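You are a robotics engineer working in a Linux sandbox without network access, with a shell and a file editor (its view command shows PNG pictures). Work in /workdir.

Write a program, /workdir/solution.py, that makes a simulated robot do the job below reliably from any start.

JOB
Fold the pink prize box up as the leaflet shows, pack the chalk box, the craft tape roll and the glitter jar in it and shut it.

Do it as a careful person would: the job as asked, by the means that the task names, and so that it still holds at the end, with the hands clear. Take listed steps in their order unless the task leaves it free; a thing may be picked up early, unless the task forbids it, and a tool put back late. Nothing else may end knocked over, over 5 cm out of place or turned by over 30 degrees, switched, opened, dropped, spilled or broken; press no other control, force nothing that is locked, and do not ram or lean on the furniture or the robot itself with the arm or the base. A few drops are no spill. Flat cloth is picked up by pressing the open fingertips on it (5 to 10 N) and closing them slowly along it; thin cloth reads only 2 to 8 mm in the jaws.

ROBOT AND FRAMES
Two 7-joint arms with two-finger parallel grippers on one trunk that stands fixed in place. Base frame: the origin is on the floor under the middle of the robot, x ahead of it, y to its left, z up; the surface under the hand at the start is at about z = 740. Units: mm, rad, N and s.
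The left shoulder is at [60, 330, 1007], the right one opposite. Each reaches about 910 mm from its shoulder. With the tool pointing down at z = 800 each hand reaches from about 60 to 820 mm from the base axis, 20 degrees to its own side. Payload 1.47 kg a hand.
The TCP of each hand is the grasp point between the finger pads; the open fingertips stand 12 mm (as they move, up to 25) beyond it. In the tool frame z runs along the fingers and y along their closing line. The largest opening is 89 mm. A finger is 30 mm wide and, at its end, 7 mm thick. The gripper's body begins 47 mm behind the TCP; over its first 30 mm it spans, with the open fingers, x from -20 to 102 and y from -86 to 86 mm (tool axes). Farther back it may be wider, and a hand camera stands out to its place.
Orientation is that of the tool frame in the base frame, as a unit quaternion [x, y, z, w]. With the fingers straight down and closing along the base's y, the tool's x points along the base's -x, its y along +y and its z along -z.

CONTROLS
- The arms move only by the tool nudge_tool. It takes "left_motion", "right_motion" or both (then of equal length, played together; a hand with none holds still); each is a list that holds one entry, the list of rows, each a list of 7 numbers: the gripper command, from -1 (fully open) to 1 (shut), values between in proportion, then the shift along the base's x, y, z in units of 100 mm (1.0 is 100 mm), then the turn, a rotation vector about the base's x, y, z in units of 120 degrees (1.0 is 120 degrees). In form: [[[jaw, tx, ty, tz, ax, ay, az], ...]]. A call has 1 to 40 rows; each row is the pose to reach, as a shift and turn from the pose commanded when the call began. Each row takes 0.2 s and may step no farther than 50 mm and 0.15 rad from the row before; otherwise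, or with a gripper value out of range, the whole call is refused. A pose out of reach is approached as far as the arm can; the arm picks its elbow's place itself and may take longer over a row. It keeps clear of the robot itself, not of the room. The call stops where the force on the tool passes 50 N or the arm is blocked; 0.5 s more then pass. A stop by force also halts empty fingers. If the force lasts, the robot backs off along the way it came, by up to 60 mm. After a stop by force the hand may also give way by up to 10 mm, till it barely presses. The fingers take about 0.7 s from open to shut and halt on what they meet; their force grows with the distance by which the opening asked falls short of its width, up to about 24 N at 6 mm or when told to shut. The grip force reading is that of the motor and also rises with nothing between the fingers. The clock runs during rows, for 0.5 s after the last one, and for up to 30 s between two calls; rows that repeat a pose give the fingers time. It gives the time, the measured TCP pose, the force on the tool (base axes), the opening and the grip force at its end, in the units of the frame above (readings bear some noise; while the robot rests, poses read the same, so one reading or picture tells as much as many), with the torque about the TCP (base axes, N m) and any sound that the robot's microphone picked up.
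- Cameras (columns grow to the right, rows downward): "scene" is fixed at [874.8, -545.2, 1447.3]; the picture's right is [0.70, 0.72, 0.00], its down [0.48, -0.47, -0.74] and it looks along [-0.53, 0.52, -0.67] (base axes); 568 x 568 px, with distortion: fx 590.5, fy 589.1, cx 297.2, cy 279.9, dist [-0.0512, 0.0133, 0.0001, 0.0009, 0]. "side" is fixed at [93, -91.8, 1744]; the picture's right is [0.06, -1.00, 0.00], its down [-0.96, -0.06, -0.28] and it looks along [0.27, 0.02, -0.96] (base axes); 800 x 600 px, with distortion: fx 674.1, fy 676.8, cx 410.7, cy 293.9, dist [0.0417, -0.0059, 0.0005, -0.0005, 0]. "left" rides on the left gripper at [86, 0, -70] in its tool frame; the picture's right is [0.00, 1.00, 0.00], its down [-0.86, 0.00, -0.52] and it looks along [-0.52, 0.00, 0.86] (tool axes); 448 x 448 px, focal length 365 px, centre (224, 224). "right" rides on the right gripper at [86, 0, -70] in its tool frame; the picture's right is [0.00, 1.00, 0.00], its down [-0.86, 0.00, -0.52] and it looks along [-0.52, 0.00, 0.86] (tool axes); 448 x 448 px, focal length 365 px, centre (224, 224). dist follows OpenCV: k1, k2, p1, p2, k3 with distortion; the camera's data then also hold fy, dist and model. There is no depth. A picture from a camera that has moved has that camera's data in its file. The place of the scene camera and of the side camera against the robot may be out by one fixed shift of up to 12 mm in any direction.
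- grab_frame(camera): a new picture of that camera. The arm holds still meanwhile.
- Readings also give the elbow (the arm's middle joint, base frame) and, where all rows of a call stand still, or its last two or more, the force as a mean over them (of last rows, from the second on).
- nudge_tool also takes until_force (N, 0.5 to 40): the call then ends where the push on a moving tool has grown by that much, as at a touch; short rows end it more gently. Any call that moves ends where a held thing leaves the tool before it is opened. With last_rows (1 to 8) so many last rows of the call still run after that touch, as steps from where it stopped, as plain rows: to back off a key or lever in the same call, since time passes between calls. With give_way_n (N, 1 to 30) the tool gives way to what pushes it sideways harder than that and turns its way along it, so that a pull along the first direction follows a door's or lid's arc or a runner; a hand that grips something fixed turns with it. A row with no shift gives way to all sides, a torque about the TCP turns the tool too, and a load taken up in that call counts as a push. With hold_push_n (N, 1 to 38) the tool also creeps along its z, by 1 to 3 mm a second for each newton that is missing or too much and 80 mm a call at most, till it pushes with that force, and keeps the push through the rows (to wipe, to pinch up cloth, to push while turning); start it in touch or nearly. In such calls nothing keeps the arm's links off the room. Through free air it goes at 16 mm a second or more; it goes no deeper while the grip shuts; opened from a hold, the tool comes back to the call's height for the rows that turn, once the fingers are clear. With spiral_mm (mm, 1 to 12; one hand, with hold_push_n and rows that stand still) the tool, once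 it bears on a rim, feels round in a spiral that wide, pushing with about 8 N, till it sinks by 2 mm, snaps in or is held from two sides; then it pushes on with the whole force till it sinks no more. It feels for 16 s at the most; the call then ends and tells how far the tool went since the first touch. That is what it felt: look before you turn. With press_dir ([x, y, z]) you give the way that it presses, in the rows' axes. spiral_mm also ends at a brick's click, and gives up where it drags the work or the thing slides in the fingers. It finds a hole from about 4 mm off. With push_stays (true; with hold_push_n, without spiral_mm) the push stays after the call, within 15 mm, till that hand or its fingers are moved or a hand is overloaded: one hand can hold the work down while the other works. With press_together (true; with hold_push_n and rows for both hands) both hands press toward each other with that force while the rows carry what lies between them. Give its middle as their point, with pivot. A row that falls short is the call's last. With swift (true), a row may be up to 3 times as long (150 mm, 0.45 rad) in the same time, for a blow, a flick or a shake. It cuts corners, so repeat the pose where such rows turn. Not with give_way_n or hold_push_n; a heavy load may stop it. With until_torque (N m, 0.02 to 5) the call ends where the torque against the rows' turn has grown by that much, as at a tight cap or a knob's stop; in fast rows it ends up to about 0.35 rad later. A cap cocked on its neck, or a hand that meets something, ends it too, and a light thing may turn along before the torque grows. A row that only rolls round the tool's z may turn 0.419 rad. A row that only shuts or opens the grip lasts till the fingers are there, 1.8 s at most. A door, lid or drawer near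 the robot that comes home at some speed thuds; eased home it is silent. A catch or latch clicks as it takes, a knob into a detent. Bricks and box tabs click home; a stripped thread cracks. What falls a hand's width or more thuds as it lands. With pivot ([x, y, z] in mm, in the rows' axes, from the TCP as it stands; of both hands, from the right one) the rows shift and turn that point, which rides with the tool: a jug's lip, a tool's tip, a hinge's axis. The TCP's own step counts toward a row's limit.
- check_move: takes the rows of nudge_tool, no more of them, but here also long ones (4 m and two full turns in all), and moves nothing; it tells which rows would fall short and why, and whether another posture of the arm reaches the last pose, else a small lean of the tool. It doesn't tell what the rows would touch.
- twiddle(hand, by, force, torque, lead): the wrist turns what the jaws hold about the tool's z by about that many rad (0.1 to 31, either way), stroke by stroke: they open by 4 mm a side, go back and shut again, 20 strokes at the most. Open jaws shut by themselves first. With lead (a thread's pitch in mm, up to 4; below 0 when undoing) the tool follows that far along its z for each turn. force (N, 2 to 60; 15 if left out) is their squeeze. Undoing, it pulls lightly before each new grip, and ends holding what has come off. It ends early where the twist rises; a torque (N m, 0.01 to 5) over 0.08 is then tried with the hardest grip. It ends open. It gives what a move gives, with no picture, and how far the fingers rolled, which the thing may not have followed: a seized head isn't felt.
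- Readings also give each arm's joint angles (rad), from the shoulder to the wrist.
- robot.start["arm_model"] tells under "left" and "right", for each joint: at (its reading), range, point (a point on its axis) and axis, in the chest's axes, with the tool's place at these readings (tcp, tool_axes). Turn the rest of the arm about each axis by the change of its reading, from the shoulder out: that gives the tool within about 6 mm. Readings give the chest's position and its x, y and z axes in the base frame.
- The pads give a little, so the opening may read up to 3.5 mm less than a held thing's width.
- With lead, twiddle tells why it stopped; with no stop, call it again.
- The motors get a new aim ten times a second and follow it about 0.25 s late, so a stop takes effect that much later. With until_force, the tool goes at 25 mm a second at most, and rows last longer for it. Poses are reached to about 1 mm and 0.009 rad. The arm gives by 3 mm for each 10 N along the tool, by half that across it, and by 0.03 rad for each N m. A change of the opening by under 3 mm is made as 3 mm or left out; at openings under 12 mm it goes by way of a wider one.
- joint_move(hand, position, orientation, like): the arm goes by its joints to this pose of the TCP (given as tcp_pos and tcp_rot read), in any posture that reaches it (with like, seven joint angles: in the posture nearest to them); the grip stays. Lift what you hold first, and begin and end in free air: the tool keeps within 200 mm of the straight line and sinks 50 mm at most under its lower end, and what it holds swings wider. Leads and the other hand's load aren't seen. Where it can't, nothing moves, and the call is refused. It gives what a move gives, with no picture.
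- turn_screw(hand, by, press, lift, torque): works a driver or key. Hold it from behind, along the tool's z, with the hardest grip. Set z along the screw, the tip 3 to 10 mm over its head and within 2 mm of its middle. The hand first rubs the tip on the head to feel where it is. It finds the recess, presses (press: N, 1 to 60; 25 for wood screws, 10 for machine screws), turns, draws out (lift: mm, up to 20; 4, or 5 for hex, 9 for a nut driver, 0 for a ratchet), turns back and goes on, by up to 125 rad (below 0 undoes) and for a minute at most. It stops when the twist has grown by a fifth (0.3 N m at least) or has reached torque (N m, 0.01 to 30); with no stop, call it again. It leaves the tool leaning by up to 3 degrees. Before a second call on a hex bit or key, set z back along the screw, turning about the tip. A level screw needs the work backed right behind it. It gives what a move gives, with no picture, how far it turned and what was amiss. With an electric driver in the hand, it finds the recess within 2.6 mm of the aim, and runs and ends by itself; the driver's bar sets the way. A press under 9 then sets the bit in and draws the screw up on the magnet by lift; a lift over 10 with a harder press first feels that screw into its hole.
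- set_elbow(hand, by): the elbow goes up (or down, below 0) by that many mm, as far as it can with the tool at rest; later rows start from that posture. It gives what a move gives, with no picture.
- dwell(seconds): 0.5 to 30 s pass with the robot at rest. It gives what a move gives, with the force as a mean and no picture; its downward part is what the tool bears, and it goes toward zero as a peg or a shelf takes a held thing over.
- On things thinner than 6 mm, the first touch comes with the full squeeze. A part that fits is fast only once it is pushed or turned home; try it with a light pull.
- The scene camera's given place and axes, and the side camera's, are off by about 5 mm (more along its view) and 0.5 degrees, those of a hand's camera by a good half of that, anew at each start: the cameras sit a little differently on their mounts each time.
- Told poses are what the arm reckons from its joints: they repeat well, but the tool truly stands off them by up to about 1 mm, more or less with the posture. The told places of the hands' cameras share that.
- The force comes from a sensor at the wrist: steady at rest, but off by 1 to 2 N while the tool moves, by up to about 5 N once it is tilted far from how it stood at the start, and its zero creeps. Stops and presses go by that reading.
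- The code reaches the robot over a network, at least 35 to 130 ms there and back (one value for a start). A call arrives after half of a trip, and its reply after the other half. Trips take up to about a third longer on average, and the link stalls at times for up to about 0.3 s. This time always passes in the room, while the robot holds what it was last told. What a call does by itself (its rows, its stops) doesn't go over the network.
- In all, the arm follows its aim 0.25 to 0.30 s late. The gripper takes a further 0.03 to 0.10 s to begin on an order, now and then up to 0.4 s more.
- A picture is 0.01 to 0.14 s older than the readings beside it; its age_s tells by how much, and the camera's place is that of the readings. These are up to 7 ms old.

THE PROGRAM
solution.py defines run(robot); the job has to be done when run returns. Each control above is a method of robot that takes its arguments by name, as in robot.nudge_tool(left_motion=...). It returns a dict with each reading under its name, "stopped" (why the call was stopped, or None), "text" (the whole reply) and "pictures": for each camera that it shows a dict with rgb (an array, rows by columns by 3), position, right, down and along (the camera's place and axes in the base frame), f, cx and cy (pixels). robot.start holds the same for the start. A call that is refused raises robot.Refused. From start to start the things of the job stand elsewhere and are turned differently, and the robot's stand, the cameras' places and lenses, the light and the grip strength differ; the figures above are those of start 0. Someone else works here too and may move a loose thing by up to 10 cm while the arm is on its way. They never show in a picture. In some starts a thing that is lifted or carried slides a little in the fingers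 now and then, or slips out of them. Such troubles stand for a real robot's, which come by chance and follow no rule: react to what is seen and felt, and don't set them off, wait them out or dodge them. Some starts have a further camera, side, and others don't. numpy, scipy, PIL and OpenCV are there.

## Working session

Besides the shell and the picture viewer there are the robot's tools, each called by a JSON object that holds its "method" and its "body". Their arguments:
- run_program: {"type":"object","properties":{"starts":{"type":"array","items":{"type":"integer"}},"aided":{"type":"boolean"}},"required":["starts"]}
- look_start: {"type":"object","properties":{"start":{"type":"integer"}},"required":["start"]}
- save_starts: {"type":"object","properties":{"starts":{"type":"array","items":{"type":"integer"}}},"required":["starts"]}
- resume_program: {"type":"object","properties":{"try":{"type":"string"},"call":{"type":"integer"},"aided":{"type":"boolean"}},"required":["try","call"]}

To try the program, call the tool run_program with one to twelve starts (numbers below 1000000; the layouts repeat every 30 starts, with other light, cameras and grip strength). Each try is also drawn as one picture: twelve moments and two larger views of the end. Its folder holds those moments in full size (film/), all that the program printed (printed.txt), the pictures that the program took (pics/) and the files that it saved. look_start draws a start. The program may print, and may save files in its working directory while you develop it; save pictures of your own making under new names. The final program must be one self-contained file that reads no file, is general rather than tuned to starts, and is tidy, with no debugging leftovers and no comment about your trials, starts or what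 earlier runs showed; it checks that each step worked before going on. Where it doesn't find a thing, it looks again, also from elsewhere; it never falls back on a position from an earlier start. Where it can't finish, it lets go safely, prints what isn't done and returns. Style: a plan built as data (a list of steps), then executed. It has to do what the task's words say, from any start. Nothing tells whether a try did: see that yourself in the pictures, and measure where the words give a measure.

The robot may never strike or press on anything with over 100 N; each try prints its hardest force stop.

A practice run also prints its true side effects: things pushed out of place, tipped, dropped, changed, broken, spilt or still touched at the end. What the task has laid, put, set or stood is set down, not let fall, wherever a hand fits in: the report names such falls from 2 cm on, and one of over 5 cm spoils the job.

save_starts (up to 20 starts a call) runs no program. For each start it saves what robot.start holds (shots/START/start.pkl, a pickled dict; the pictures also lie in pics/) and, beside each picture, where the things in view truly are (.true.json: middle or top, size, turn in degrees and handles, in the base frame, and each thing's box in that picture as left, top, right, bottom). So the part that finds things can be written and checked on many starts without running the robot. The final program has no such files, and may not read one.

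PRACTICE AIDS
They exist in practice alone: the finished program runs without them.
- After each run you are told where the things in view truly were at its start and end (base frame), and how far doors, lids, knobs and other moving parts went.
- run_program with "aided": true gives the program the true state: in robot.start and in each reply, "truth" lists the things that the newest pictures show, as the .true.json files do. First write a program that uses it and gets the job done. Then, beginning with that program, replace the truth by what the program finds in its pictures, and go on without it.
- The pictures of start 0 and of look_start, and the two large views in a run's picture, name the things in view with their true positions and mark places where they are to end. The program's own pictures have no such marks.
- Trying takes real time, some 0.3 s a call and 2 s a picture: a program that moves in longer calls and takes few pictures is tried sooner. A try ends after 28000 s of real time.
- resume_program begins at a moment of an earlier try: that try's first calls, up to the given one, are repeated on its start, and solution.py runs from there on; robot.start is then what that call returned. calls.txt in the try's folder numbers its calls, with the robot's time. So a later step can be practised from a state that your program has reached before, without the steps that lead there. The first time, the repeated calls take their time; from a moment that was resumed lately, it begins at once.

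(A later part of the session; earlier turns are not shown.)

{"method": "run_program", "body": {"starts": [301,302,304,305,307,309,310,311,312,315,316,318], "aided": false}}

```text
start 301: the program ran to its end; ended at 811 s after 391 calls; force stops 0; side effects: none; picture: runs/057_start301/film.png
truly, at the start (base frame, mm): pink prize box middle [523.0, -214.0, 749.0], turned 176.0 degrees; chalk box middle [562.0, 198.0, 758.0], turned 138.0 degrees; pink prize box inside top [523.0, -216.0, 751.0], turned 176.0 degrees; craft tape roll middle [613.0, 76.0, 758.0], turned 156.0 degrees; glitter jar middle [350.0, 37.0, 760.0], turned -173.0 degrees; pink prize box right side middle [413.0, -207.0, 749.0], turned to 0.0 degrees (shut 90.0, open 0.0); project board middle [510.0, -155.0, 744.0], turned -90.0 degrees; pink prize box back wall middle [517.0, -310.0, 749.0], turned to -0.0 degrees (shut 90.0, open 0.0); pink prize box front wall middle [529.0, -119.0, 749.0], turned to -0.0 degrees (shut 90.0, open 0.0); pink prize box right back ear middle [407.0, -302.0, 749.0], turned to 0.0 degrees (shut 90.0, open 0.0); pink prize box right front ear middle [419.0, -110.0, 749.0], turned to -0.0 degrees (shut 90.0, open 0.0); pink prize box wall top middle [531.0, -91.0, 749.0], turned to -0.0 degrees (shut 90.0, open 0.0); pink prize box left side middle [634.0, -222.0, 749.0], turned to 0.0 degrees (shut 90.0, open 0.0); pink prize box inner wall middle [533.0, -65.0, 749.0], turned to 0.0 degrees (shut 90.0, open 0.0); pink prize box left back ear middle [627.0, -317.0, 749.0], turned to 0.0 degrees (shut 90.0, open 0.0); pink prize box left front ear middle [640.0, -124.0, 749.0], turned to -0.0 degrees (shut 90.0, open 0.0)
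truly, at the end (base frame, mm): pink prize box middle [522.0, -92.0, 749.0], turned 177.0 degrees; chalk box middle [522.0, -95.0, 761.0], turned 87.0 degrees; pink prize box inside top [522.0, -94.0, 751.0], turned 177.0 degrees; craft tape roll middle [474.0, -92.0, 761.0], turned 156.0 degrees; glitter jar middle [569.0, -98.0, 763.0], turned -174.0 degrees; pink prize box wall top middle [526.0, -23.0, 798.0], turned to 86.4 degrees (shut 90.0, open 0.0); pink prize box right front ear middle [468.0, -20.0, 774.0], turned to 89.6 degrees (shut 90.0, open 0.0); pink prize box front wall middle [526.0, -20.0, 774.0], turned to 89.4 degrees (shut 90.0, open 0.0); pink prize box inner wall middle [525.0, -27.0, 774.0], turned to 92.7 degrees (shut 90.0, open 0.0); pink prize box lid flap middle [525.0, -32.0, 772.0], turned to 84.6 degrees (shut 90.0, open 0.0); pink prize box left front ear middle [583.0, -27.0, 774.0], turned to 89.6 degrees (shut 90.0, open 0.0); pink prize box lid middle [521.0, -99.0, 794.0], turned to 95.1 degrees (shut 90.0, open 0.0); pink prize box right side middle [435.0, -87.0, 774.0], turned to 89.9 degrees (shut 90.0, open 0.0); pink prize box right lid wing middle [440.0, -92.0, 776.0], turned to 92.0 degrees (shut 90.0, open 0.0); pink prize box back wall middle [518.0, -164.0, 774.0], turned to 87.5 degrees (shut 90.0, open 0.0); pink prize box left side middle [608.0, -97.0, 774.0], turned to 90.0 degrees (shut 90.0, open 0.0)
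truly, parts that move: pink prize box right side turns from 90 (shut) to 0 (open) degrees: 0 at the start, 0 to 152.6 on the way, 89.9 at the end; pink prize box back wall turns from 90 (shut) to 0 (open) degrees: -0 at the start, -0.2 to 90.5 on the way, 87.5 at the end; pink prize box front wall turns from 90 (shut) to 0 (open) degrees: -0 at the start, -0.1 to 90.6 on the way, 89.4 at the end; pink prize box right back ear turns from 90 (shut) to 0 (open) degrees: 0 at the start, -51.8 to 150.5 on the way, 89.4 at the end; pink prize box right front ear turns from 90 (shut) to 0 (open) degrees: -0 at the start, -51.9 to 149.5 on the way, 89.6 at the end; pink prize box wall top turns from 90 (shut) to 0 (open) degrees: -0 at the start, -0 to 97.7 on the way, 86.4 at the end; pink prize box left side turns from 90 (shut) to 0 (open) degrees: 0 at the start, 0 to 154.3 on the way, 90 at the end; pink prize box inner wall turns from 90 (shut) to 0 (open) degrees: 0 at the start, 0 to 108.7 on the way, 92.7 at the end
The box is packed and shut.

start 302: the program ran to its end; ended at 800 s after 394 calls; force stops 0; side effects: none; picture: runs/057_start302/film.png
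truly, at the start (base frame, mm): pink prize box middle [396.0, -124.0, 749.0], turned 180.0 degrees; chalk box middle [515.0, 173.0, 758.0], turned 118.0 degrees; pink prize box inside top [396.0, -125.0, 751.0], turned 180.0 degrees; craft tape roll middle [307.0, 162.0, 758.0], turned 30.0 degrees; glitter jar middle [495.0, 99.0, 760.0], turned 178.0 degrees; pink prize box left side middle [507.0, -124.0, 749.0], turned to 0.0 degrees (shut 90.0, open 0.0); project board middle [396.0, -135.0, 744.0], turned -90.0 degrees; pink prize box front wall middle [396.0, -28.0, 749.0], turned to -0.0 degrees (shut 90.0, open 0.0); pink prize box left front ear middle [507.0, -26.0, 749.0], turned to -0.0 degrees (shut 90.0, open 0.0); pink prize box back wall middle [396.0, -220.0, 749.0], turned to -0.0 degrees (shut 90.0, open 0.0); pink prize box wall top middle [396.0, -1.0, 749.0], turned to -0.0 degrees (shut 90.0, open 0.0); pink prize box left back ear middle [506.0, -219.0, 749.0], turned to 0.0 degrees (shut 90.0, open 0.0); pink prize box inner wall middle [396.0, 26.0, 749.0], turned to 0.0 degrees (shut 90.0, open 0.0); pink prize box right side middle [285.0, -124.0, 749.0], turned to 0.0 degrees (shut 90.0, open 0.0); pink prize box right front ear middle [286.0, -26.0, 749.0], turned to -0.0 degrees (shut 90.0, open 0.0); pink prize box right back ear middle [285.0, -219.0, 749.0], turned to 0.0 degrees (shut 90.0, open 0.0)
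truly, at the end (base frame, mm): pink prize box middle [434.0, -96.0, 749.0], turned -179.0 degrees; chalk box middle [435.0, -98.0, 761.0], turned 91.0 degrees; pink prize box inside top [434.0, -98.0, 751.0], turned -179.0 degrees; craft tape roll middle [388.0, -99.0, 761.0], turned 30.0 degrees; glitter jar middle [484.0, -98.0, 763.0], turned 178.0 degrees; pink prize box wall top middle [433.0, -27.0, 798.0], turned to 81.9 degrees (shut 90.0, open 0.0); pink prize box left front ear middle [491.0, -27.0, 774.0], turned to 89.6 degrees (shut 90.0, open 0.0); pink prize box front wall middle [433.0, -24.0, 774.0], turned to 89.5 degrees (shut 90.0, open 0.0); pink prize box inner wall middle [433.0, -31.0, 775.0], turned to 97.1 degrees (shut 90.0, open 0.0); pink prize box lid flap middle [433.0, -35.0, 774.0], turned to 87.0 degrees (shut 90.0, open 0.0); pink prize box right front ear middle [376.0, -28.0, 774.0], turned to 89.6 degrees (shut 90.0, open 0.0); pink prize box lid middle [434.0, -102.0, 795.0], turned to 93.0 degrees (shut 90.0, open 0.0); pink prize box left side middle [521.0, -95.0, 774.0], turned to 89.4 degrees (shut 90.0, open 0.0); pink prize box left lid wing middle [516.0, -98.0, 777.0], turned to 91.3 degrees (shut 90.0, open 0.0); pink prize box left back ear middle [495.0, -164.0, 774.0], turned to 89.5 degrees (shut 90.0, open 0.0); pink prize box back wall middle [435.0, -168.0, 774.0], turned to 88.9 degrees (shut 90.0, open 0.0)
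truly, parts that move: pink prize box left side turns from 90 (shut) to 0 (open) degrees: 0 at the start, 0 to 146.8 on the way, 89.4 at the end; pink prize box front wall turns from 90 (shut) to 0 (open) degrees: -0 at the start, -0 to 90.6 on the way, 89.5 at the end; pink prize box left front ear turns from 90 (shut) to 0 (open) degrees: -0 at the start, -28.1 to 148.8 on the way, 89.6 at the end; pink prize box back wall turns from 90 (shut) to 0 (open) degrees: -0 at the start, -0.2 to 90.5 on the way, 88.9 at the end; pink prize box wall top turns from 90 (shut) to 0 (open) degrees: -0 at the start, -0.1 to 98.2 on the way, 81.9 at the end; pink prize box left back ear turns from 90 (shut) to 0 (open) degrees: 0 at the start, -28.1 to 149.1 on the way, 89.5 at the end; pink prize box inner wall turns from 90 (shut) to 0 (open) degrees: 0 at the start, 0 to 107.6 on the way, 97.1 at the end; pink prize box right side turns from 90 (shut) to 0 (open) degrees: 0 at the start, 0 to 145.5 on the way, 90 at the end
The box is packed and shut.

start 304: the program ran to its end; ended at 796 s after 393 calls; force stops 0; side effects: none; picture: runs/057_start304/film.png
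truly, at the start (base frame, mm): pink prize box middle [447.0, -219.0, 749.0], turned -179.0 degrees; chalk box middle [414.0, 27.0, 758.0], turned 100.0 degrees; pink prize box inside top [447.0, -220.0, 751.0], turned -179.0 degrees; craft tape roll middle [552.0, 96.0, 758.0], turned -15.0 degrees; glitter jar middle [542.0, -15.0, 760.0], turned -131.0 degrees; pink prize box back wall middle [448.0, -314.0, 749.0], turned to -0.0 degrees (shut 90.0, open 0.0); pink prize box lid middle [449.0, -405.0, 749.0], turned to 0.0 degrees (shut 90.0, open 0.0); project board middle [447.0, -230.0, 744.0], turned -89.0 degrees; pink prize box left back ear middle [558.0, -313.0, 749.0], turned to 0.0 degrees (shut 90.0, open 0.0); pink prize box right back ear middle [337.0, -315.0, 749.0], turned to 0.0 degrees (shut 90.0, open 0.0); pink prize box left lid wing middle [549.0, -407.0, 749.0], turned to 0.0 degrees (shut 90.0, open 0.0); pink prize box right lid wing middle [349.0, -409.0, 749.0], turned to 0.0 degrees (shut 90.0, open 0.0); pink prize box left side middle [557.0, -218.0, 749.0], turned to 0.0 degrees (shut 90.0, open 0.0); pink prize box right side middle [336.0, -220.0, 749.0], turned to 0.0 degrees (shut 90.0, open 0.0); pink prize box lid flap middle [450.0, -491.0, 749.0], turned to 0.0 degrees (shut 90.0, open 0.0); pink prize box front wall middle [446.0, -123.0, 749.0], turned to -0.0 degrees (shut 90.0, open 0.0)
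truly, at the end (base frame, mm): pink prize box middle [451.0, -141.0, 749.0], turned -179.0 degrees; chalk box middle [451.0, -143.0, 761.0], turned 91.0 degrees; pink prize box inside top [451.0, -143.0, 751.0], turned -179.0 degrees; craft tape roll middle [404.0, -144.0, 761.0], turned 30.0 degrees; glitter jar middle [499.0, -143.0, 763.0], turned -101.0 degrees; pink prize box wall top middle [450.0, -72.0, 798.0], turned to 89.0 degrees (shut 90.0, open 0.0); pink prize box front wall middle [450.0, -69.0, 774.0], turned to 89.4 degrees (shut 90.0, open 0.0); pink prize box left front ear middle [507.0, -72.0, 774.0], turned to 89.6 degrees (shut 90.0, open 0.0); pink prize box inner wall middle [450.0, -76.0, 774.0], turned to 90.1 degrees (shut 90.0, open 0.0); pink prize box lid flap middle [450.0, -81.0, 774.0], turned to 85.7 degrees (shut 90.0, open 0.0); pink prize box right front ear middle [392.0, -74.0, 774.0], turned to 89.6 degrees (shut 90.0, open 0.0); pink prize box lid middle [451.0, -148.0, 796.0], turned to 94.0 degrees (shut 90.0, open 0.0); pink prize box left side middle [537.0, -140.0, 774.0], turned to 90.0 degrees (shut 90.0, open 0.0); pink prize box left lid wing middle [532.0, -144.0, 778.0], turned to 93.3 degrees (shut 90.0, open 0.0); pink prize box right lid wing middle [369.0, -147.0, 778.0], turned to 90.0 degrees (shut 90.0, open 0.0); pink prize box right side middle [364.0, -142.0, 774.0], turned to 89.9 degrees (shut 90.0, open 0.0)
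truly, parts that move: pink prize box back wall turns from 90 (shut) to 0 (open) degrees: -0 at the start, -1.3 to 90.5 on the way, 87.5 at the end; pink prize box lid turns from 90 (shut) to 0 (open) degrees: 0 at the start, -3 to 94 on the way, 94 at the end; pink prize box left back ear turns from 90 (shut) to 0 (open) degrees: 0 at the start, -51.5 to 150.6 on the way, 89.4 at the end; pink prize box right back ear turns from 90 (shut) to 0 (open) degrees: 0 at the start, -40.6 to 150.7 on the way, 89.4 at the end; pink prize box left lid wing turns from 90 (shut) to 0 (open) degrees: 0 at the start, 0 to 157.2 on the way, 93.3 at the end; pink prize box right lid wing turns from 90 (shut) to 0 (open) degrees: 0 at the start, 0 to 151 on the way, 90 at the end; pink prize box left side turns from 90 (shut) to 0 (open) degrees: 0 at the start, 0 to 152.7 on the way, 90 at the end; pink prize box right side turns from 90 (shut) to 0 (open) degrees: 0 at the start, 0 to 149.6 on the way, 89.9 at the end
The box is packed and shut.

start 305: the program ran to its end; ended at 840 s after 402 calls; force stops 0; side effects: none; picture: runs/057_start305/film.png
truly, at the start (base frame, mm): pink prize box middle [490.0, -159.0, 749.0], turned -180.0 degrees; chalk box middle [511.0, 147.0, 758.0], turned 178.0 degrees; pink prize box inside top [490.0, -160.0, 751.0], turned -180.0 degrees; craft tape roll middle [622.0, 100.0, 758.0], turned -104.0 degrees; glitter jar middle [345.0, 89.0, 760.0], turned -145.0 degrees; pink prize box right back ear middle [380.0, -254.0, 749.0], turned to 0.0 degrees (shut 90.0, open 0.0); pink prize box back wall middle [490.0, -255.0, 749.0], turned to -0.0 degrees (shut 90.0, open 0.0); pink prize box right side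 middle [379.0, -159.0, 749.0], turned to 0.0 degrees (shut 90.0, open 0.0); project board middle [490.0, -170.0, 744.0], turned -90.0 degrees; pink prize box right lid wing middle [390.0, -348.0, 749.0], turned to 0.0 degrees (shut 90.0, open 0.0); pink prize box lid middle [490.0, -345.0, 749.0], turned to 0.0 degrees (shut 90.0, open 0.0); pink prize box left back ear middle [601.0, -254.0, 749.0], turned to 0.0 degrees (shut 90.0, open 0.0); pink prize box right front ear middle [380.0, -61.0, 749.0], turned to -0.0 degrees (shut 90.0, open 0.0); pink prize box front wall middle [490.0, -63.0, 749.0], turned to -0.0 degrees (shut 90.0, open 0.0); pink prize box left side middle [601.0, -159.0, 749.0], turned to 0.0 degrees (shut 90.0, open 0.0); pink prize box left lid wing middle [590.0, -348.0, 749.0], turned to 0.0 degrees (shut 90.0, open 0.0)
truly, at the end (base frame, mm): pink prize box middle [477.0, -90.0, 749.0], turned -179.0 degrees; chalk box middle [477.0, -96.0, 761.0], turned 92.0 degrees; pink prize box inside top [477.0, -92.0, 751.0], turned -179.0 degrees; craft tape roll middle [430.0, -95.0, 761.0], turned -29.0 degrees; glitter jar middle [526.0, -92.0, 763.0], turned -148.0 degrees; pink prize box wall top middle [475.0, -22.0, 798.0], turned to 89.5 degrees (shut 90.0, open 0.0); pink prize box front wall middle [475.0, -19.0, 774.0], turned to 89.4 degrees (shut 90.0, open 0.0); pink prize box left front ear middle [533.0, -21.0, 774.0], turned to 89.6 degrees (shut 90.0, open 0.0); pink prize box inner wall middle [475.0, -26.0, 774.0], turned to 89.7 degrees (shut 90.0, open 0.0); pink prize box lid flap middle [475.0, -30.0, 772.0], turned to 84.8 degrees (shut 90.0, open 0.0); pink prize box right front ear middle [418.0, -24.0, 774.0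], turned to 89.6 degrees (shut 90.0, open 0.0); pink prize box lid middle [477.0, -98.0, 795.0], turned to 94.8 degrees (shut 90.0, open 0.0); pink prize box left side middle [563.0, -88.0, 774.0], turned to 90.0 degrees (shut 90.0, open 0.0); pink prize box left lid wing middle [559.0, -93.0, 777.0], turned to 91.8 degrees (shut 90.0, open 0.0); pink prize box right side middle [391.0, -93.0, 774.0], turned to 89.9 degrees (shut 90.0, open 0.0); pink prize box back wall middle [479.0, -163.0, 774.0], turned to 87.5 degrees (shut 90.0, open 0.0)
truly, parts that move: pink prize box right back ear turns from 90 (shut) to 0 (open) degrees: 0 at the start, -44.7 to 149.9 on the way, 89.4 at the end; pink prize box back wall turns from 90 (shut) to 0 (open) degrees: -0 at the start, -0.2 to 90.5 on the way, 87.5 at the end; pink prize box right side turns from 90 (shut) to 0 (open) degrees: 0 at the start, 0 to 150.6 on the way, 89.9 at the end; pink prize box right lid wing turns from 90 (shut) to 0 (open) degrees: 0 at the start, 0 to 153.7 on the way, 91.8 at the end; pink prize box lid turns from 90 (shut) to 0 (open) degrees: 0 at the start, -3.1 to 94.8 on the way, 94.8 at the end; pink prize box left back ear turns from 90 (shut) to 0 (open) degrees: 0 at the start, -58.5 to 149.6 on the way, 89.4 at the end; pink prize box right front ear turns from 90 (shut) to 0 (open) degrees: -0 at the start, -44.7 to 151.3 on the way, 89.6 at the end; pink prize box front wall turns from 90 (shut) to 0 (open) degrees: -0 at the start, -0 to 90.6 on the way, 89.4 at the end
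The box is packed and shut.

start 307: the program ran to its end; ended at 791 s after 395 calls; force stops 0; side effects: none; picture: runs/057_start307/film.png
truly, at the start (base frame, mm): pink prize box middle [460.0, -93.0, 749.0], turned -180.0 degrees; chalk box middle [296.0, 118.0, 758.0], turned -79.0 degrees; pink prize box inside top [460.0, -95.0, 751.0], turned -180.0 degrees; craft tape roll middle [573.0, 70.0, 758.0], turned 111.0 degrees; glitter jar middle [416.0, 237.0, 760.0], turned 119.0 degrees; pink prize box back wall middle [460.0, -189.0, 749.0], turned to -0.0 degrees (shut 90.0, open 0.0); pink prize box right back ear middle [350.0, -188.0, 749.0], turned to 0.0 degrees (shut 90.0, open 0.0); pink prize box lid middle [460.0, -279.0, 749.0], turned to 0.0 degrees (shut 90.0, open 0.0); project board middle [460.0, -105.0, 744.0], turned -90.0 degrees; pink prize box right lid wing middle [360.0, -282.0, 749.0], turned to 0.0 degrees (shut 90.0, open 0.0); pink prize box right side middle [349.0, -93.0, 749.0], turned to 0.0 degrees (shut 90.0, open 0.0); pink prize box left back ear middle [571.0, -188.0, 749.0], turned to 0.0 degrees (shut 90.0, open 0.0); pink prize box left lid wing middle [560.0, -282.0, 749.0], turned to 0.0 degrees (shut 90.0, open 0.0); pink prize box left side middle [571.0, -93.0, 749.0], turned to 0.0 degrees (shut 90.0, open 0.0); pink prize box lid flap middle [460.0, -365.0, 749.0], turned to 0.0 degrees (shut 90.0, open 0.0); pink prize box front wall middle [460.0, 3.0, 749.0], turned to -0.0 degrees (shut 90.0, open 0.0)
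truly, at the end (base frame, mm): pink prize box middle [452.0, -90.0, 749.0], turned -179.0 degrees; chalk box middle [452.0, -92.0, 761.0], turned -90.0 degrees; pink prize box inside top [452.0, -91.0, 751.0], turned -179.0 degrees; craft tape roll middle [405.0, -92.0, 761.0], turned 170.0 degrees; glitter jar middle [501.0, -92.0, 763.0], turned 119.0 degrees; pink prize box wall top middle [451.0, -21.0, 798.0], turned to 87.5 degrees (shut 90.0, open 0.0); pink prize box left front ear middle [509.0, -21.0, 774.0], turned to 89.6 degrees (shut 90.0, open 0.0); pink prize box front wall middle [451.0, -18.0, 774.0], turned to 89.4 degrees (shut 90.0, open 0.0); pink prize box lid flap middle [452.0, -30.0, 780.0], turned to 87.5 degrees (shut 90.0, open 0.0); pink prize box inner wall middle [452.0, -25.0, 774.0], turned to 91.6 degrees (shut 90.0, open 0.0); pink prize box right front ear middle [394.0, -22.0, 774.0], turned to 89.6 degrees (shut 90.0, open 0.0); pink prize box lid middle [452.0, -97.0, 798.0], turned to 92.0 degrees (shut 90.0, open 0.0); pink prize box left lid wing middle [535.0, -93.0, 780.0], turned to 88.3 degrees (shut 90.0, open 0.0); pink prize box left side middle [539.0, -89.0, 774.0], turned to 89.1 degrees (shut 90.0, open 0.0); pink prize box left back ear middle [513.0, -158.0, 774.0], turned to 89.4 degrees (shut 90.0, open 0.0); pink prize box back wall middle [453.0, -162.0, 774.0], turned to 87.3 degrees (shut 90.0, open 0.0)
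truly, parts that move: pink prize box back wall turns from 90 (shut) to 0 (open) degrees: -0 at the start, -0.2 to 90.5 on the way, 87.3 at the end; pink prize box right back ear turns from 90 (shut) to 0 (open) degrees: 0 at the start, -41.2 to 149.8 on the way, 89.4 at the end; pink prize box lid turns from 90 (shut) to 0 (open) degrees: 0 at the start, -2.8 to 92 on the way, 92 at the end; pink prize box right lid wing turns from 90 (shut) to 0 (open) degrees: 0 at the start, 0 to 150.9 on the way, 89.2 at the end; pink prize box right side turns from 90 (shut) to 0 (open) degrees: 0 at the start, 0 to 149.7 on the way, 89.8 at the end; pink prize box left back ear turns from 90 (shut) to 0 (open) degrees: 0 at the start, -27.9 to 149.7 on the way, 89.4 at the end; pink prize box left lid wing turns from 90 (shut) to 0 (open) degrees: 0 at the start, 0 to 152.4 on the way, 88.3 at the end; pink prize box left side turns from 90 (shut) to 0 (open) degrees: 0 at the start, 0 to 146.5 on the way, 89.1 at the end
The box is packed and shut.

start 309: the program ran to its end; ended at 811 s after 404 calls; force stops 0; side effects: none; picture: runs/057_start309/film.png
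truly, at the start (base frame, mm): pink prize box middle [439.0, -172.0, 749.0], turned 179.0 degrees; chalk box middle [515.0, 191.0, 758.0], turned -95.0 degrees; pink prize box inside top [439.0, -174.0, 751.0], turned 179.0 degrees; craft tape roll middle [399.0, 220.0, 758.0], turned 90.0 degrees; glitter jar middle [327.0, 74.0, 760.0], turned 84.0 degrees; project board middle [456.0, -138.0, 744.0], turned -90.0 degrees; pink prize box front wall middle [440.0, -76.0, 749.0], turned to -0.0 degrees (shut 90.0, open 0.0); pink prize box right side middle [329.0, -171.0, 749.0], turned to 0.0 degrees (shut 90.0, open 0.0); pink prize box wall top middle [440.0, -49.0, 749.0], turned to -0.0 degrees (shut 90.0, open 0.0); pink prize box back wall middle [438.0, -268.0, 749.0], turned to -0.0 degrees (shut 90.0, open 0.0); pink prize box left side middle [550.0, -173.0, 749.0], turned to 0.0 degrees (shut 90.0, open 0.0); pink prize box right front ear middle [330.0, -73.0, 749.0], turned to -0.0 degrees (shut 90.0, open 0.0); pink prize box inner wall middle [441.0, -22.0, 749.0], turned to 0.0 degrees (shut 90.0, open 0.0); pink prize box left front ear middle [551.0, -75.0, 749.0], turned to -0.0 degrees (shut 90.0, open 0.0); pink prize box right back ear middle [328.0, -266.0, 749.0], turned to 0.0 degrees (shut 90.0, open 0.0); pink prize box left back ear middle [549.0, -268.0, 749.0], turned to 0.0 degrees (shut 90.0, open 0.0)
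truly, at the end (base frame, mm): pink prize box middle [452.0, -89.0, 749.0], turned -178.0 degrees; chalk box middle [452.0, -91.0, 761.0], turned -87.0 degrees; pink prize box inside top [453.0, -91.0, 751.0], turned -178.0 degrees; craft tape roll middle [406.0, -94.0, 761.0], turned 96.0 degrees; glitter jar middle [503.0, -90.0, 763.0], turned 84.0 degrees; pink prize box wall top middle [450.0, -20.0, 798.0], turned to 87.9 degrees (shut 90.0, open 0.0); pink prize box left front ear middle [507.0, -19.0, 774.0], turned to 89.6 degrees (shut 90.0, open 0.0); pink prize box front wall middle [450.0, -17.0, 774.0], turned to 89.4 degrees (shut 90.0, open 0.0); pink prize box inner wall middle [450.0, -24.0, 774.0], turned to 91.2 degrees (shut 90.0, open 0.0); pink prize box lid flap middle [450.0, -29.0, 771.0], turned to 84.4 degrees (shut 90.0, open 0.0); pink prize box right front ear middle [393.0, -23.0, 774.0], turned to 89.6 degrees (shut 90.0, open 0.0); pink prize box lid middle [453.0, -96.0, 794.0], turned to 95.2 degrees (shut 90.0, open 0.0); pink prize box left side middle [539.0, -86.0, 774.0], turned to 90.0 degrees (shut 90.0, open 0.0); pink prize box left lid wing middle [534.0, -91.0, 776.0], turned to 93.0 degrees (shut 90.0, open 0.0); pink prize box back wall middle [455.0, -162.0, 774.0], turned to 87.6 degrees (shut 90.0, open 0.0); pink prize box left back ear middle [514.0, -155.0, 773.0], turned to 89.4 degrees (shut 90.0, open 0.0)
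truly, parts that move: pink prize box front wall turns from 90 (shut) to 0 (open) degrees: -0 at the start, -0.1 to 90.6 on the way, 89.4 at the end; pink prize box right side turns from 90 (shut) to 0 (open) degrees: 0 at the start, 0 to 148.9 on the way, 89.8 at the end; pink prize box wall top turns from 90 (shut) to 0 (open) degrees: -0 at the start, -0.2 to 98 on the way, 87.9 at the end; pink prize box back wall turns from 90 (shut) to 0 (open) degrees: -0 at the start, -0.3 to 90.5 on the way, 87.6 at the end; pink prize box left side turns from 90 (shut) to 0 (open) degrees: 0 at the start, 0 to 157.5 on the way, 90 at the end; pink prize box right front ear turns from 90 (shut) to 0 (open) degrees: -0 at the start, -37.6 to 152.2 on the way, 89.6 at the end; pink prize box inner wall turns from 90 (shut) to 0 (open) degrees: 0 at the start, 0 to 108.2 on the way, 91.2 at the end; pink prize box left front ear turns from 90 (shut) to 0 (open) degrees: -0 at the start, -68 to 151.3 on the way, 89.6 at the end
The box is packed and shut.

start 310: the program ran to its end; ended at 794 s after 393 calls; force stops 0; side effects: none; picture: runs/057_start310/film.png
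truly, at the start (base frame, mm): pink prize box middle [468.0, -257.0, 749.0], turned 176.0 degrees; chalk box middle [307.0, -60.0, 758.0], turned -148.0 degrees; pink prize box inside top [468.0, -259.0, 751.0], turned 176.0 degrees; craft tape roll middle [534.0, 40.0, 758.0], turned -40.0 degrees; glitter jar middle [323.0, 34.0, 760.0], turned -166.0 degrees; pink prize box back wall middle [462.0, -353.0, 749.0], turned to -0.0 degrees (shut 90.0, open 0.0); pink prize box right back ear middle [352.0, -345.0, 749.0], turned to 0.0 degrees (shut 90.0, open 0.0); pink prize box right lid wing middle [356.0, -439.0, 749.0], turned to 0.0 degrees (shut 90.0, open 0.0); pink prize box right side middle [358.0, -250.0, 749.0], turned to 0.0 degrees (shut 90.0, open 0.0); pink prize box lid middle [456.0, -443.0, 749.0], turned to 0.0 degrees (shut 90.0, open 0.0); project board middle [460.0, -255.0, 744.0], turned -90.0 degrees; pink prize box left back ear middle [572.0, -359.0, 749.0], turned to 0.0 degrees (shut 90.0, open 0.0); pink prize box left lid wing middle [556.0, -453.0, 749.0], turned to 0.0 degrees (shut 90.0, open 0.0); pink prize box lid flap middle [450.0, -529.0, 749.0], turned to 0.0 degrees (shut 90.0, open 0.0); pink prize box left side middle [579.0, -264.0, 749.0], turned to 0.0 degrees (shut 90.0, open 0.0); pink prize box front wall middle [475.0, -162.0, 749.0], turned to -0.0 degrees (shut 90.0, open 0.0)
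truly, at the end (base frame, mm): pink prize box middle [467.0, -90.0, 749.0], turned 177.0 degrees; chalk box middle [469.0, -92.0, 761.0], turned -93.0 degrees; pink prize box inside top [467.0, -92.0, 751.0], turned 177.0 degrees; craft tape roll middle [420.0, -89.0, 761.0], turned -48.0 degrees; glitter jar middle [517.0, -95.0, 763.0], turned -166.0 degrees; pink prize box wall top middle [471.0, -22.0, 798.0], turned to 86.9 degrees (shut 90.0, open 0.0); pink prize box front wall middle [471.0, -18.0, 774.0], turned to 89.4 degrees (shut 90.0, open 0.0); pink prize box inner wall middle [471.0, -26.0, 774.0], turned to 92.2 degrees (shut 90.0, open 0.0); pink prize box lid flap middle [471.0, -30.0, 777.0], turned to 86.6 degrees (shut 90.0, open 0.0); pink prize box left front ear middle [528.0, -25.0, 774.0], turned to 89.6 degrees (shut 90.0, open 0.0); pink prize box right front ear middle [414.0, -19.0, 774.0], turned to 89.6 degrees (shut 90.0, open 0.0); project board middle [463.0, -257.0, 744.0], turned -90.0 degrees; pink prize box lid middle [467.0, -97.0, 797.0], turned to 93.0 degrees (shut 90.0, open 0.0); pink prize box left lid wing middle [548.0, -99.0, 779.0], turned to 92.6 degrees (shut 90.0, open 0.0); pink prize box left side middle [554.0, -95.0, 774.0], turned to 89.9 degrees (shut 90.0, open 0.0); pink prize box right lid wing middle [386.0, -90.0, 779.0], turned to 91.0 degrees (shut 90.0, open 0.0)
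truly, parts that move: pink prize box back wall turns from 90 (shut) to 0 (open) degrees: -0 at the start, -1.2 to 90.5 on the way, 87.4 at the end; pink prize box right back ear turns from 90 (shut) to 0 (open) degrees: 0 at the start, -25.6 to 148.7 on the way, 89.4 at the end; pink prize box right lid wing turns from 90 (shut) to 0 (open) degrees: 0 at the start, 0 to 156.9 on the way, 91 at the end; pink prize box right side turns from 90 (shut) to 0 (open) degrees: 0 at the start, 0 to 145.3 on the way, 89.5 at the end; pink prize box lid turns from 90 (shut) to 0 (open) degrees: 0 at the start, -3.1 to 93 on the way, 93 at the end; pink prize box left back ear turns from 90 (shut) to 0 (open) degrees: 0 at the start, -50.5 to 149.5 on the way, 89.4 at the end; pink prize box left lid wing turns from 90 (shut) to 0 (open) degrees: 0 at the start, 0 to 155.2 on the way, 92.6 at the end; pink prize box lid flap turns from 90 (shut) to 0 (open) degrees: 0 at the start, 0 to 106.4 on the way, 86.6 at the end
The box is packed and shut.

start 311: the program ran to its end; ended at 791 s after 402 calls; force stops 0; side effects: none; picture: runs/057_start311/film.png
truly, at the start (base frame, mm): pink prize box middle [395.0, -231.0, 749.0], turned 179.0 degrees; chalk box middle [323.0, 91.0, 758.0], turned -79.0 degrees; pink prize box inside top [395.0, -233.0, 751.0], turned 179.0 degrees; craft tape roll middle [262.0, -48.0, 758.0], turned -149.0 degrees; glitter jar middle [554.0, 63.0, 760.0], turned -156.0 degrees; pink prize box left back ear middle [503.0, -328.0, 749.0], turned to 0.0 degrees (shut 90.0, open 0.0); pink prize box back wall middle [393.0, -327.0, 749.0], turned to -0.0 degrees (shut 90.0, open 0.0); pink prize box left side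 middle [505.0, -233.0, 749.0], turned to 0.0 degrees (shut 90.0, open 0.0); project board middle [394.0, -243.0, 744.0], turned -91.0 degrees; pink prize box left lid wing middle [491.0, -422.0, 749.0], turned to 0.0 degrees (shut 90.0, open 0.0); pink prize box lid middle [391.0, -417.0, 749.0], turned to 0.0 degrees (shut 90.0, open 0.0); pink prize box front wall middle [396.0, -135.0, 749.0], turned to -0.0 degrees (shut 90.0, open 0.0); pink prize box left front ear middle [507.0, -136.0, 749.0], turned to -0.0 degrees (shut 90.0, open 0.0); pink prize box right back ear middle [282.0, -324.0, 749.0], turned to 0.0 degrees (shut 90.0, open 0.0); pink prize box right side middle [284.0, -229.0, 749.0], turned to 0.0 degrees (shut 90.0, open 0.0); pink prize box wall top middle [397.0, -108.0, 749.0], turned to -0.0 degrees (shut 90.0, open 0.0)
truly, at the end (base frame, mm): pink prize box middle [436.0, -90.0, 749.0], turned -180.0 degrees; chalk box middle [436.0, -92.0, 761.0], turned -90.0 degrees; pink prize box inside top [436.0, -92.0, 751.0], turned -180.0 degrees; craft tape roll middle [390.0, -92.0, 761.0], turned -149.0 degrees; glitter jar middle [485.0, -92.0, 763.0], turned -96.0 degrees; pink prize box wall top middle [436.0, -21.0, 798.0], turned to 87.6 degrees (shut 90.0, open 0.0); pink prize box left front ear middle [493.0, -21.0, 774.0], turned to 89.6 degrees (shut 90.0, open 0.0); pink prize box front wall middle [435.0, -18.0, 774.0], turned to 89.4 degrees (shut 90.0, open 0.0); pink prize box inner wall middle [436.0, -25.0, 774.0], turned to 91.6 degrees (shut 90.0, open 0.0); pink prize box lid flap middle [436.0, -29.0, 776.0], turned to 87.1 degrees (shut 90.0, open 0.0); pink prize box right front ear middle [378.0, -22.0, 774.0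], turned to 89.6 degrees (shut 90.0, open 0.0); pink prize box lid middle [436.0, -96.0, 797.0], turned to 92.7 degrees (shut 90.0, open 0.0); project board middle [397.0, -245.0, 744.0], turned -91.0 degrees; pink prize box left lid wing middle [517.0, -93.0, 778.0], turned to 92.8 degrees (shut 90.0, open 0.0); pink prize box left side middle [523.0, -90.0, 774.0], turned to 89.3 degrees (shut 90.0, open 0.0); pink prize box left back ear middle [496.0, -158.0, 774.0], turned to 89.4 degrees (shut 90.0, open 0.0)
truly, parts that move: pink prize box left back ear turns from 90 (shut) to 0 (open) degrees: 0 at the start, -33.7 to 149.4 on the way, 89.4 at the end; pink prize box back wall turns from 90 (shut) to 0 (open) degrees: -0 at the start, -1.3 to 90.5 on the way, 88.1 at the end; pink prize box left side turns from 90 (shut) to 0 (open) degrees: 0 at the start, 0 to 148.1 on the way, 89.3 at the end; pink prize box left lid wing turns from 90 (shut) to 0 (open) degrees: 0 at the start, 0 to 155 on the way, 92.8 at the end; pink prize box lid turns from 90 (shut) to 0 (open) degrees: 0 at the start, -2.8 to 92.7 on the way, 92.7 at the end; pink prize box front wall turns from 90 (shut) to 0 (open) degrees: -0 at the start, -0.1 to 90.6 on the way, 89.4 at the end; pink prize box left front ear turns from 90 (shut) to 0 (open) degrees: -0 at the start, -33.7 to 151 on the way, 89.6 at the end; pink prize box right back ear turns from 90 (shut) to 0 (open) degrees: 0 at the start, -25.1 to 148.8 on the way, 89.5 at the end
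The box is packed and shut.

start 312: the program ran to its end; ended at 776 s after 388 calls; force stops 0; side effects: none; picture: runs/057_start312/film.png
truly, at the start (base frame, mm): pink prize box middle [444.0, -216.0, 749.0], turned 180.0 degrees; chalk box middle [590.0, 22.0, 758.0], turned 1.0 degrees; pink prize box inside top [444.0, -218.0, 751.0], turned 180.0 degrees; craft tape roll middle [305.0, -17.0, 758.0], turned -114.0 degrees; glitter jar middle [330.0, 91.0, 760.0], turned -168.0 degrees; pink prize box back wall middle [444.0, -312.0, 749.0], turned to -0.0 degrees (shut 90.0, open 0.0); pink prize box lid middle [444.0, -402.0, 749.0], turned to 0.0 degrees (shut 90.0, open 0.0); project board middle [444.0, -228.0, 744.0], turned -90.0 degrees; pink prize box left back ear middle [555.0, -311.0, 749.0], turned to 0.0 degrees (shut 90.0, open 0.0); pink prize box right back ear middle [334.0, -311.0, 749.0], turned to 0.0 degrees (shut 90.0, open 0.0); pink prize box left lid wing middle [544.0, -405.0, 749.0], turned to 0.0 degrees (shut 90.0, open 0.0); pink prize box right lid wing middle [344.0, -405.0, 749.0], turned to 0.0 degrees (shut 90.0, open 0.0); pink prize box left side middle [555.0, -216.0, 749.0], turned to 0.0 degrees (shut 90.0, open 0.0); pink prize box right side middle [333.0, -216.0, 749.0], turned to 0.0 degrees (shut 90.0, open 0.0); pink prize box lid flap middle [444.0, -488.0, 749.0], turned to 0.0 degrees (shut 90.0, open 0.0); pink prize box front wall middle [444.0, -120.0, 749.0], turned to -0.0 degrees (shut 90.0, open 0.0)
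truly, at the end (base frame, mm): pink prize box middle [451.0, -91.0, 749.0], turned -178.0 degrees; pink prize box inside top [451.0, -93.0, 751.0], turned -178.0 degrees; craft tape roll middle [405.0, -97.0, 761.0], turned -114.0 degrees; pink prize box wall top middle [449.0, -23.0, 798.0], turned to 87.4 degrees (shut 90.0, open 0.0); pink prize box left front ear middle [506.0, -21.0, 774.0], turned to 89.6 degrees (shut 90.0, open 0.0); pink prize box front wall middle [448.0, -20.0, 774.0], turned to 89.4 degrees (shut 90.0, open 0.0); pink prize box inner wall middle [449.0, -27.0, 774.0], turned to 91.7 degrees (shut 90.0, open 0.0); pink prize box lid flap middle [449.0, -31.0, 773.0], turned to 85.2 degrees (shut 90.0, open 0.0); pink prize box right front ear middle [391.0, -25.0, 774.0], turned to 89.6 degrees (shut 90.0, open 0.0); prize box leaflet middle [727.0, -269.0, 873.0], turned -89.0 degrees; project board middle [447.0, -230.0, 744.0], turned -90.0 degrees; pink prize box lid middle [451.0, -98.0, 795.0], turned to 94.4 degrees (shut 90.0, open 0.0); pink prize box left side middle [538.0, -88.0, 774.0], turned to 90.0 degrees (shut 90.0, open 0.0); pink prize box left lid wing middle [532.0, -93.0, 777.0], turned to 93.0 degrees (shut 90.0, open 0.0); pink prize box back wall middle [454.0, -164.0, 774.0], turned to 87.5 degrees (shut 90.0, open 0.0); pink prize box left back ear middle [513.0, -158.0, 773.0], turned to 89.4 degrees (shut 90.0, open 0.0)
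truly, parts that move: pink prize box back wall turns from 90 (shut) to 0 (open) degrees: -0 at the start, -1.3 to 90.5 on the way, 87.5 at the end; pink prize box lid turns from 90 (shut) to 0 (open) degrees: 0 at the start, -3.2 to 94.4 on the way, 94.4 at the end; pink prize box left back ear turns from 90 (shut) to 0 (open) degrees: 0 at the start, -57.9 to 149.5 on the way, 89.4 at the end; pink prize box right back ear turns from 90 (shut) to 0 (open) degrees: 0 at the start, -27.9 to 147.6 on the way, 89.4 at the end; pink prize box left lid wing turns from 90 (shut) to 0 (open) degrees: 0 at the start, 0 to 155.9 on the way, 93 at the end; pink prize box right lid wing turns from 90 (shut) to 0 (open) degrees: 0 at the start, 0 to 154.5 on the way, 92.3 at the end; pink prize box left side turns from 90 (shut) to 0 (open) degrees: 0 at the start, 0 to 154.6 on the way, 90 at the end; pink prize box right side turns from 90 (shut) to 0 (open) degrees: 0 at the start, 0 to 146.3 on the way, 89.7 at the end
The box is packed and shut.

start 315: the program ran to its end; ended at 809 s after 398 calls; force stops 0; side effects: none; picture: runs/057_start315/film.png
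truly, at the start (base frame, mm): pink prize box middle [404.0, -141.0, 749.0], turned -180.0 degrees; chalk box middle [376.0, 191.0, 758.0], turned -45.0 degrees; pink prize box inside top [404.0, -143.0, 751.0], turned -180.0 degrees; craft tape roll middle [513.0, 60.0, 758.0], turned -50.0 degrees; glitter jar middle [264.0, 39.0, 760.0], turned -16.0 degrees; pink prize box left back ear middle [515.0, -236.0, 749.0], turned to 0.0 degrees (shut 90.0, open 0.0); pink prize box left side middle [515.0, -140.0, 749.0], turned to 0.0 degrees (shut 90.0, open 0.0); prize box leaflet middle [743.0, -130.0, 873.0], turned -87.0 degrees; pink prize box left lid wing middle [506.0, -330.0, 749.0], turned to 0.0 degrees (shut 90.0, open 0.0); pink prize box back wall middle [405.0, -237.0, 749.0], turned to -0.0 degrees (shut 90.0, open 0.0); pink prize box left front ear middle [514.0, -43.0, 749.0], turned to -0.0 degrees (shut 90.0, open 0.0); project board middle [404.0, -153.0, 744.0], turned -90.0 degrees; pink prize box lid middle [405.0, -328.0, 749.0], turned to 0.0 degrees (shut 90.0, open 0.0); pink prize box inner wall middle [403.0, 9.0, 749.0], turned to 0.0 degrees (shut 90.0, open 0.0); pink prize box front wall middle [403.0, -46.0, 749.0], turned to -0.0 degrees (shut 90.0, open 0.0); pink prize box wall top middle [403.0, -18.0, 749.0], turned to -0.0 degrees (shut 90.0, open 0.0)
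truly, at the end (base frame, mm): pink prize box middle [440.0, -91.0, 749.0], turned -179.0 degrees; chalk box middle [440.0, -94.0, 761.0], turned -89.0 degrees; pink prize box inside top [440.0, -92.0, 751.0], turned -179.0 degrees; craft tape roll middle [393.0, -95.0, 761.0], turned -49.0 degrees; glitter jar middle [489.0, -93.0, 763.0], turned -15.0 degrees; pink prize box wall top middle [439.0, -22.0, 798.0], turned to 88.0 degrees (shut 90.0, open 0.0); pink prize box left front ear middle [496.0, -21.0, 774.0], turned to 89.6 degrees (shut 90.0, open 0.0); pink prize box front wall middle [439.0, -19.0, 774.0], turned to 89.4 degrees (shut 90.0, open 0.0); pink prize box inner wall middle [439.0, -26.0, 774.0], turned to 91.1 degrees (shut 90.0, open 0.0); pink prize box lid flap middle [439.0, -30.0, 778.0], turned to 87.0 degrees (shut 90.0, open 0.0); pink prize box right front ear middle [382.0, -23.0, 774.0], turned to 89.6 degrees (shut 90.0, open 0.0); pink prize box lid middle [440.0, -98.0, 797.0], turned to 92.6 degrees (shut 90.0, open 0.0); pink prize box left lid wing middle [522.0, -93.0, 779.0], turned to 90.8 degrees (shut 90.0, open 0.0); pink prize box left side middle [527.0, -89.0, 774.0], turned to 89.2 degrees (shut 90.0, open 0.0); pink prize box left back ear middle [501.0, -158.0, 774.0], turned to 89.4 degrees (shut 90.0, open 0.0); pink prize box back wall middle [442.0, -163.0, 774.0], turned to 87.3 degrees (shut 90.0, open 0.0)
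truly, parts that move: pink prize box left back ear turns from 90 (shut) to 0 (open) degrees: 0 at the start, -28.5 to 149.2 on the way, 89.4 at the end; pink prize box left side turns from 90 (shut) to 0 (open) degrees: 0 at the start, 0 to 146.9 on the way, 89.2 at the end; pink prize box left lid wing turns from 90 (shut) to 0 (open) degrees: 0 at the start, 0 to 153.3 on the way, 90.8 at the end; pink prize box back wall turns from 90 (shut) to 0 (open) degrees: -0 at the start, -0.2 to 90.5 on the way, 87.3 at the end; pink prize box left front ear turns from 90 (shut) to 0 (open) degrees: -0 at the start, -28.5 to 149.9 on the way, 89.6 at the end; pink prize box lid turns from 90 (shut) to 0 (open) degrees: 0 at the start, -3 to 92.6 on the way, 92.6 at the end; pink prize box inner wall turns from 90 (shut) to 0 (open) degrees: 0 at the start, 0 to 108.5 on the way, 91.1 at the end; pink prize box front wall turns from 90 (shut) to 0 (open) degrees: -0 at the start, -0.1 to 90.6 on the way, 89.4 at the end
The box is packed and shut.

start 316: the program ran to its end; ended at 804 s after 392 calls; force stops 0; side effects: none; picture: runs/057_start316/film.png
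truly, at the start (base frame, mm): pink prize box middle [410.0, -143.0, 749.0], turned -180.0 degrees; chalk box middle [284.0, 96.0, 758.0], turned -175.0 degrees; pink prize box inside top [410.0, -145.0, 751.0], turned -180.0 degrees; craft tape roll middle [253.0, 157.0, 758.0], turned 174.0 degrees; glitter jar middle [464.0, 73.0, 760.0], turned -38.0 degrees; pink prize box back wall middle [410.0, -239.0, 749.0], turned to -0.0 degrees (shut 90.0, open 0.0); project board middle [410.0, -155.0, 744.0], turned -90.0 degrees; pink prize box left side middle [521.0, -143.0, 749.0], turned to 0.0 degrees (shut 90.0, open 0.0); pink prize box left back ear middle [521.0, -238.0, 749.0], turned to 0.0 degrees (shut 90.0, open 0.0); pink prize box right side middle [299.0, -143.0, 749.0], turned to 0.0 degrees (shut 90.0, open 0.0); pink prize box right back ear middle [300.0, -238.0, 749.0], turned to 0.0 degrees (shut 90.0, open 0.0); pink prize box lid middle [410.0, -329.0, 749.0], turned to 0.0 degrees (shut 90.0, open 0.0); pink prize box front wall middle [410.0, -47.0, 749.0], turned to -0.0 degrees (shut 90.0, open 0.0); pink prize box inner wall middle [410.0, 7.0, 749.0], turned to 0.0 degrees (shut 90.0, open 0.0); pink prize box left lid wing middle [510.0, -332.0, 749.0], turned to 0.0 degrees (shut 90.0, open 0.0); pink prize box wall top middle [410.0, -20.0, 749.0], turned to -0.0 degrees (shut 90.0, open 0.0)
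truly, at the end (base frame, mm): pink prize box middle [444.0, -90.0, 749.0], turned -179.0 degrees; pink prize box inside top [444.0, -91.0, 751.0], turned -179.0 degrees; glitter jar middle [494.0, -91.0, 763.0], turned -39.0 degrees; pink prize box wall top middle [442.0, -21.0, 798.0], turned to 87.2 degrees (shut 90.0, open 0.0); pink prize box left front ear middle [500.0, -20.0, 774.0], turned to 89.6 degrees (shut 90.0, open 0.0); pink prize box front wall middle [442.0, -18.0, 774.0], turned to 89.4 degrees (shut 90.0, open 0.0); pink prize box inner wall middle [442.0, -25.0, 774.0], turned to 91.9 degrees (shut 90.0, open 0.0); pink prize box lid flap middle [443.0, -29.0, 774.0], turned to 87.2 degrees (shut 90.0, open 0.0); pink prize box right front ear middle [385.0, -23.0, 774.0], turned to 89.6 degrees (shut 90.0, open 0.0); pink prize box lid middle [444.0, -96.0, 796.0], turned to 92.7 degrees (shut 90.0, open 0.0); pink prize box left lid wing middle [525.0, -91.0, 778.0], turned to 91.7 degrees (shut 90.0, open 0.0); pink prize box left side middle [531.0, -88.0, 774.0], turned to 89.4 degrees (shut 90.0, open 0.0); prize box leaflet middle [696.0, -54.0, 873.0], turned -88.0 degrees; pink prize box left back ear middle [505.0, -157.0, 774.0], turned to 89.5 degrees (shut 90.0, open 0.0); pink prize box back wall middle [446.0, -162.0, 774.0], turned to 88.7 degrees (shut 90.0, open 0.0); pink prize box right lid wing middle [362.0, -95.0, 778.0], turned to 91.0 degrees (shut 90.0, open 0.0)
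truly, parts that move: pink prize box back wall turns from 90 (shut) to 0 (open) degrees: -0 at the start, -0.4 to 90.5 on the way, 88.7 at the end; pink prize box left side turns from 90 (shut) to 0 (open) degrees: 0 at the start, 0 to 146.6 on the way, 89.4 at the end; pink prize box left back ear turns from 90 (shut) to 0 (open) degrees: 0 at the start, -27.9 to 149.2 on the way, 89.5 at the end; pink prize box right side turns from 90 (shut) to 0 (open) degrees: 0 at the start, 0 to 145 on the way, 89.8 at the end; pink prize box right back ear turns from 90 (shut) to 0 (open) degrees: 0 at the start, -25 to 150.1 on the way, 89.5 at the end; pink prize box lid turns from 90 (shut) to 0 (open) degrees: 0 at the start, -3 to 92.7 on the way, 92.7 at the end; pink prize box front wall turns from 90 (shut) to 0 (open) degrees: -0 at the start, -0.1 to 90.6 on the way, 89.4 at the end; pink prize box inner wall turns from 90 (shut) to 0 (open) degrees: 0 at the start, 0 to 108.2 on the way, 91.9 at the end
The box is packed and shut.

start 318: the program ran to its end; ended at 768 s after 387 calls; force stops 0; side effects: none; picture: runs/057_start318/film.png
truly, at the start (base frame, mm): pink prize box middle [391.0, -79.0, 749.0], turned 179.0 degrees; chalk box middle [485.0, 241.0, 758.0], turned 56.0 degrees; pink prize box inside top [391.0, -81.0, 751.0], turned 179.0 degrees; craft tape roll middle [256.0, 92.0, 758.0], turned 66.0 degrees; glitter jar middle [335.0, 148.0, 760.0], turned -19.0 degrees; pink prize box left side middle [502.0, -80.0, 749.0], turned to 0.0 degrees (shut 90.0, open 0.0); project board middle [391.0, -91.0, 744.0], turned -91.0 degrees; pink prize box left back ear middle [501.0, -176.0, 749.0], turned to 0.0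 degrees (shut 90.0, open 0.0); pink prize box back wall middle [390.0, -175.0, 749.0], turned to -0.0 degrees (shut 90.0, open 0.0); pink prize box left front ear middle [503.0, 17.0, 749.0], turned to -0.0 degrees (shut 90.0, open 0.0); pink prize box front wall middle [392.0, 16.0, 749.0], turned to -0.0 degrees (shut 90.0, open 0.0); pink prize box wall top middle [392.0, 44.0, 749.0], turned to -0.0 degrees (shut 90.0, open 0.0); pink prize box right side middle [281.0, -78.0, 749.0], turned to 0.0 degrees (shut 90.0, open 0.0); pink prize box inner wall middle [393.0, 71.0, 749.0], turned to 0.0 degrees (shut 90.0, open 0.0); pink prize box left lid wing middle [490.0, -270.0, 749.0], turned to 0.0 degrees (shut 90.0, open 0.0); pink prize box lid middle [390.0, -266.0, 749.0], turned to 0.0 degrees (shut 90.0, open 0.0)
truly, at the end (base frame, mm): pink prize box middle [428.0, -85.0, 749.0], turned -178.0 degrees; chalk box middle [428.0, -87.0, 761.0], turned 92.0 degrees; pink prize box inside top [428.0, -87.0, 751.0], turned -178.0 degrees; craft tape roll middle [381.0, -90.0, 761.0], turned 67.0 degrees; glitter jar middle [477.0, -86.0, 763.0], turned -19.0 degrees; pink prize box wall top middle [426.0, -17.0, 798.0], turned to 87.7 degrees (shut 90.0, open 0.0); pink prize box left front ear middle [483.0, -15.0, 774.0], turned to 89.6 degrees (shut 90.0, open 0.0); pink prize box front wall middle [426.0, -13.0, 774.0], turned to 89.4 degrees (shut 90.0, open 0.0); pink prize box inner wall middle [426.0, -21.0, 774.0], turned to 91.4 degrees (shut 90.0, open 0.0); pink prize box lid flap middle [426.0, -25.0, 772.0], turned to 84.6 degrees (shut 90.0, open 0.0); pink prize box right front ear middle [369.0, -19.0, 774.0], turned to 89.6 degrees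 (shut 90.0, open 0.0); pink prize box left side middle [515.0, -83.0, 774.0], turned to 89.7 degrees (shut 90.0, open 0.0); pink prize box lid middle [428.0, -92.0, 794.0], turned to 95.1 degrees (shut 90.0, open 0.0); pink prize box left lid wing middle [510.0, -88.0, 776.0], turned to 91.8 degrees (shut 90.0, open 0.0); pink prize box left back ear middle [490.0, -152.0, 774.0], turned to 89.4 degrees (shut 90.0, open 0.0); pink prize box back wall middle [430.0, -158.0, 774.0], turned to 87.5 degrees (shut 90.0, open 0.0)
truly, parts that move: pink prize box left side turns from 90 (shut) to 0 (open) degrees: 0 at the start, 0 to 150.4 on the way, 89.7 at the end; pink prize box left back ear turns from 90 (shut) to 0 (open) degrees: 0 at the start, -43.1 to 148.6 on the way, 89.4 at the end; pink prize box back wall turns from 90 (shut) to 0 (open) degrees: -0 at the start, -0.6 to 90.5 on the way, 87.5 at the end; pink prize box left front ear turns from 90 (shut) to 0 (open) degrees: -0 at the start, -43.2 to 148.6 on the way, 89.6 at the end; pink prize box front wall turns from 90 (shut) to 0 (open) degrees: -0 at the start, -0.1 to 90.6 on the way, 89.4 at the end; pink prize box wall top turns from 90 (shut) to 0 (open) degrees: -0 at the start, -0 to 98.1 on the way, 87.7 at the end; pink prize box right side turns from 90 (shut) to 0 (open) degrees: 0 at the start, 0 to 145.4 on the way, 89.8 at the end; pink prize box inner wall turns from 90 (shut) to 0 (open) degrees: 0 at the start, 0 to 108.4 on the way, 91.4 at the end
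The box is packed and shut.
```

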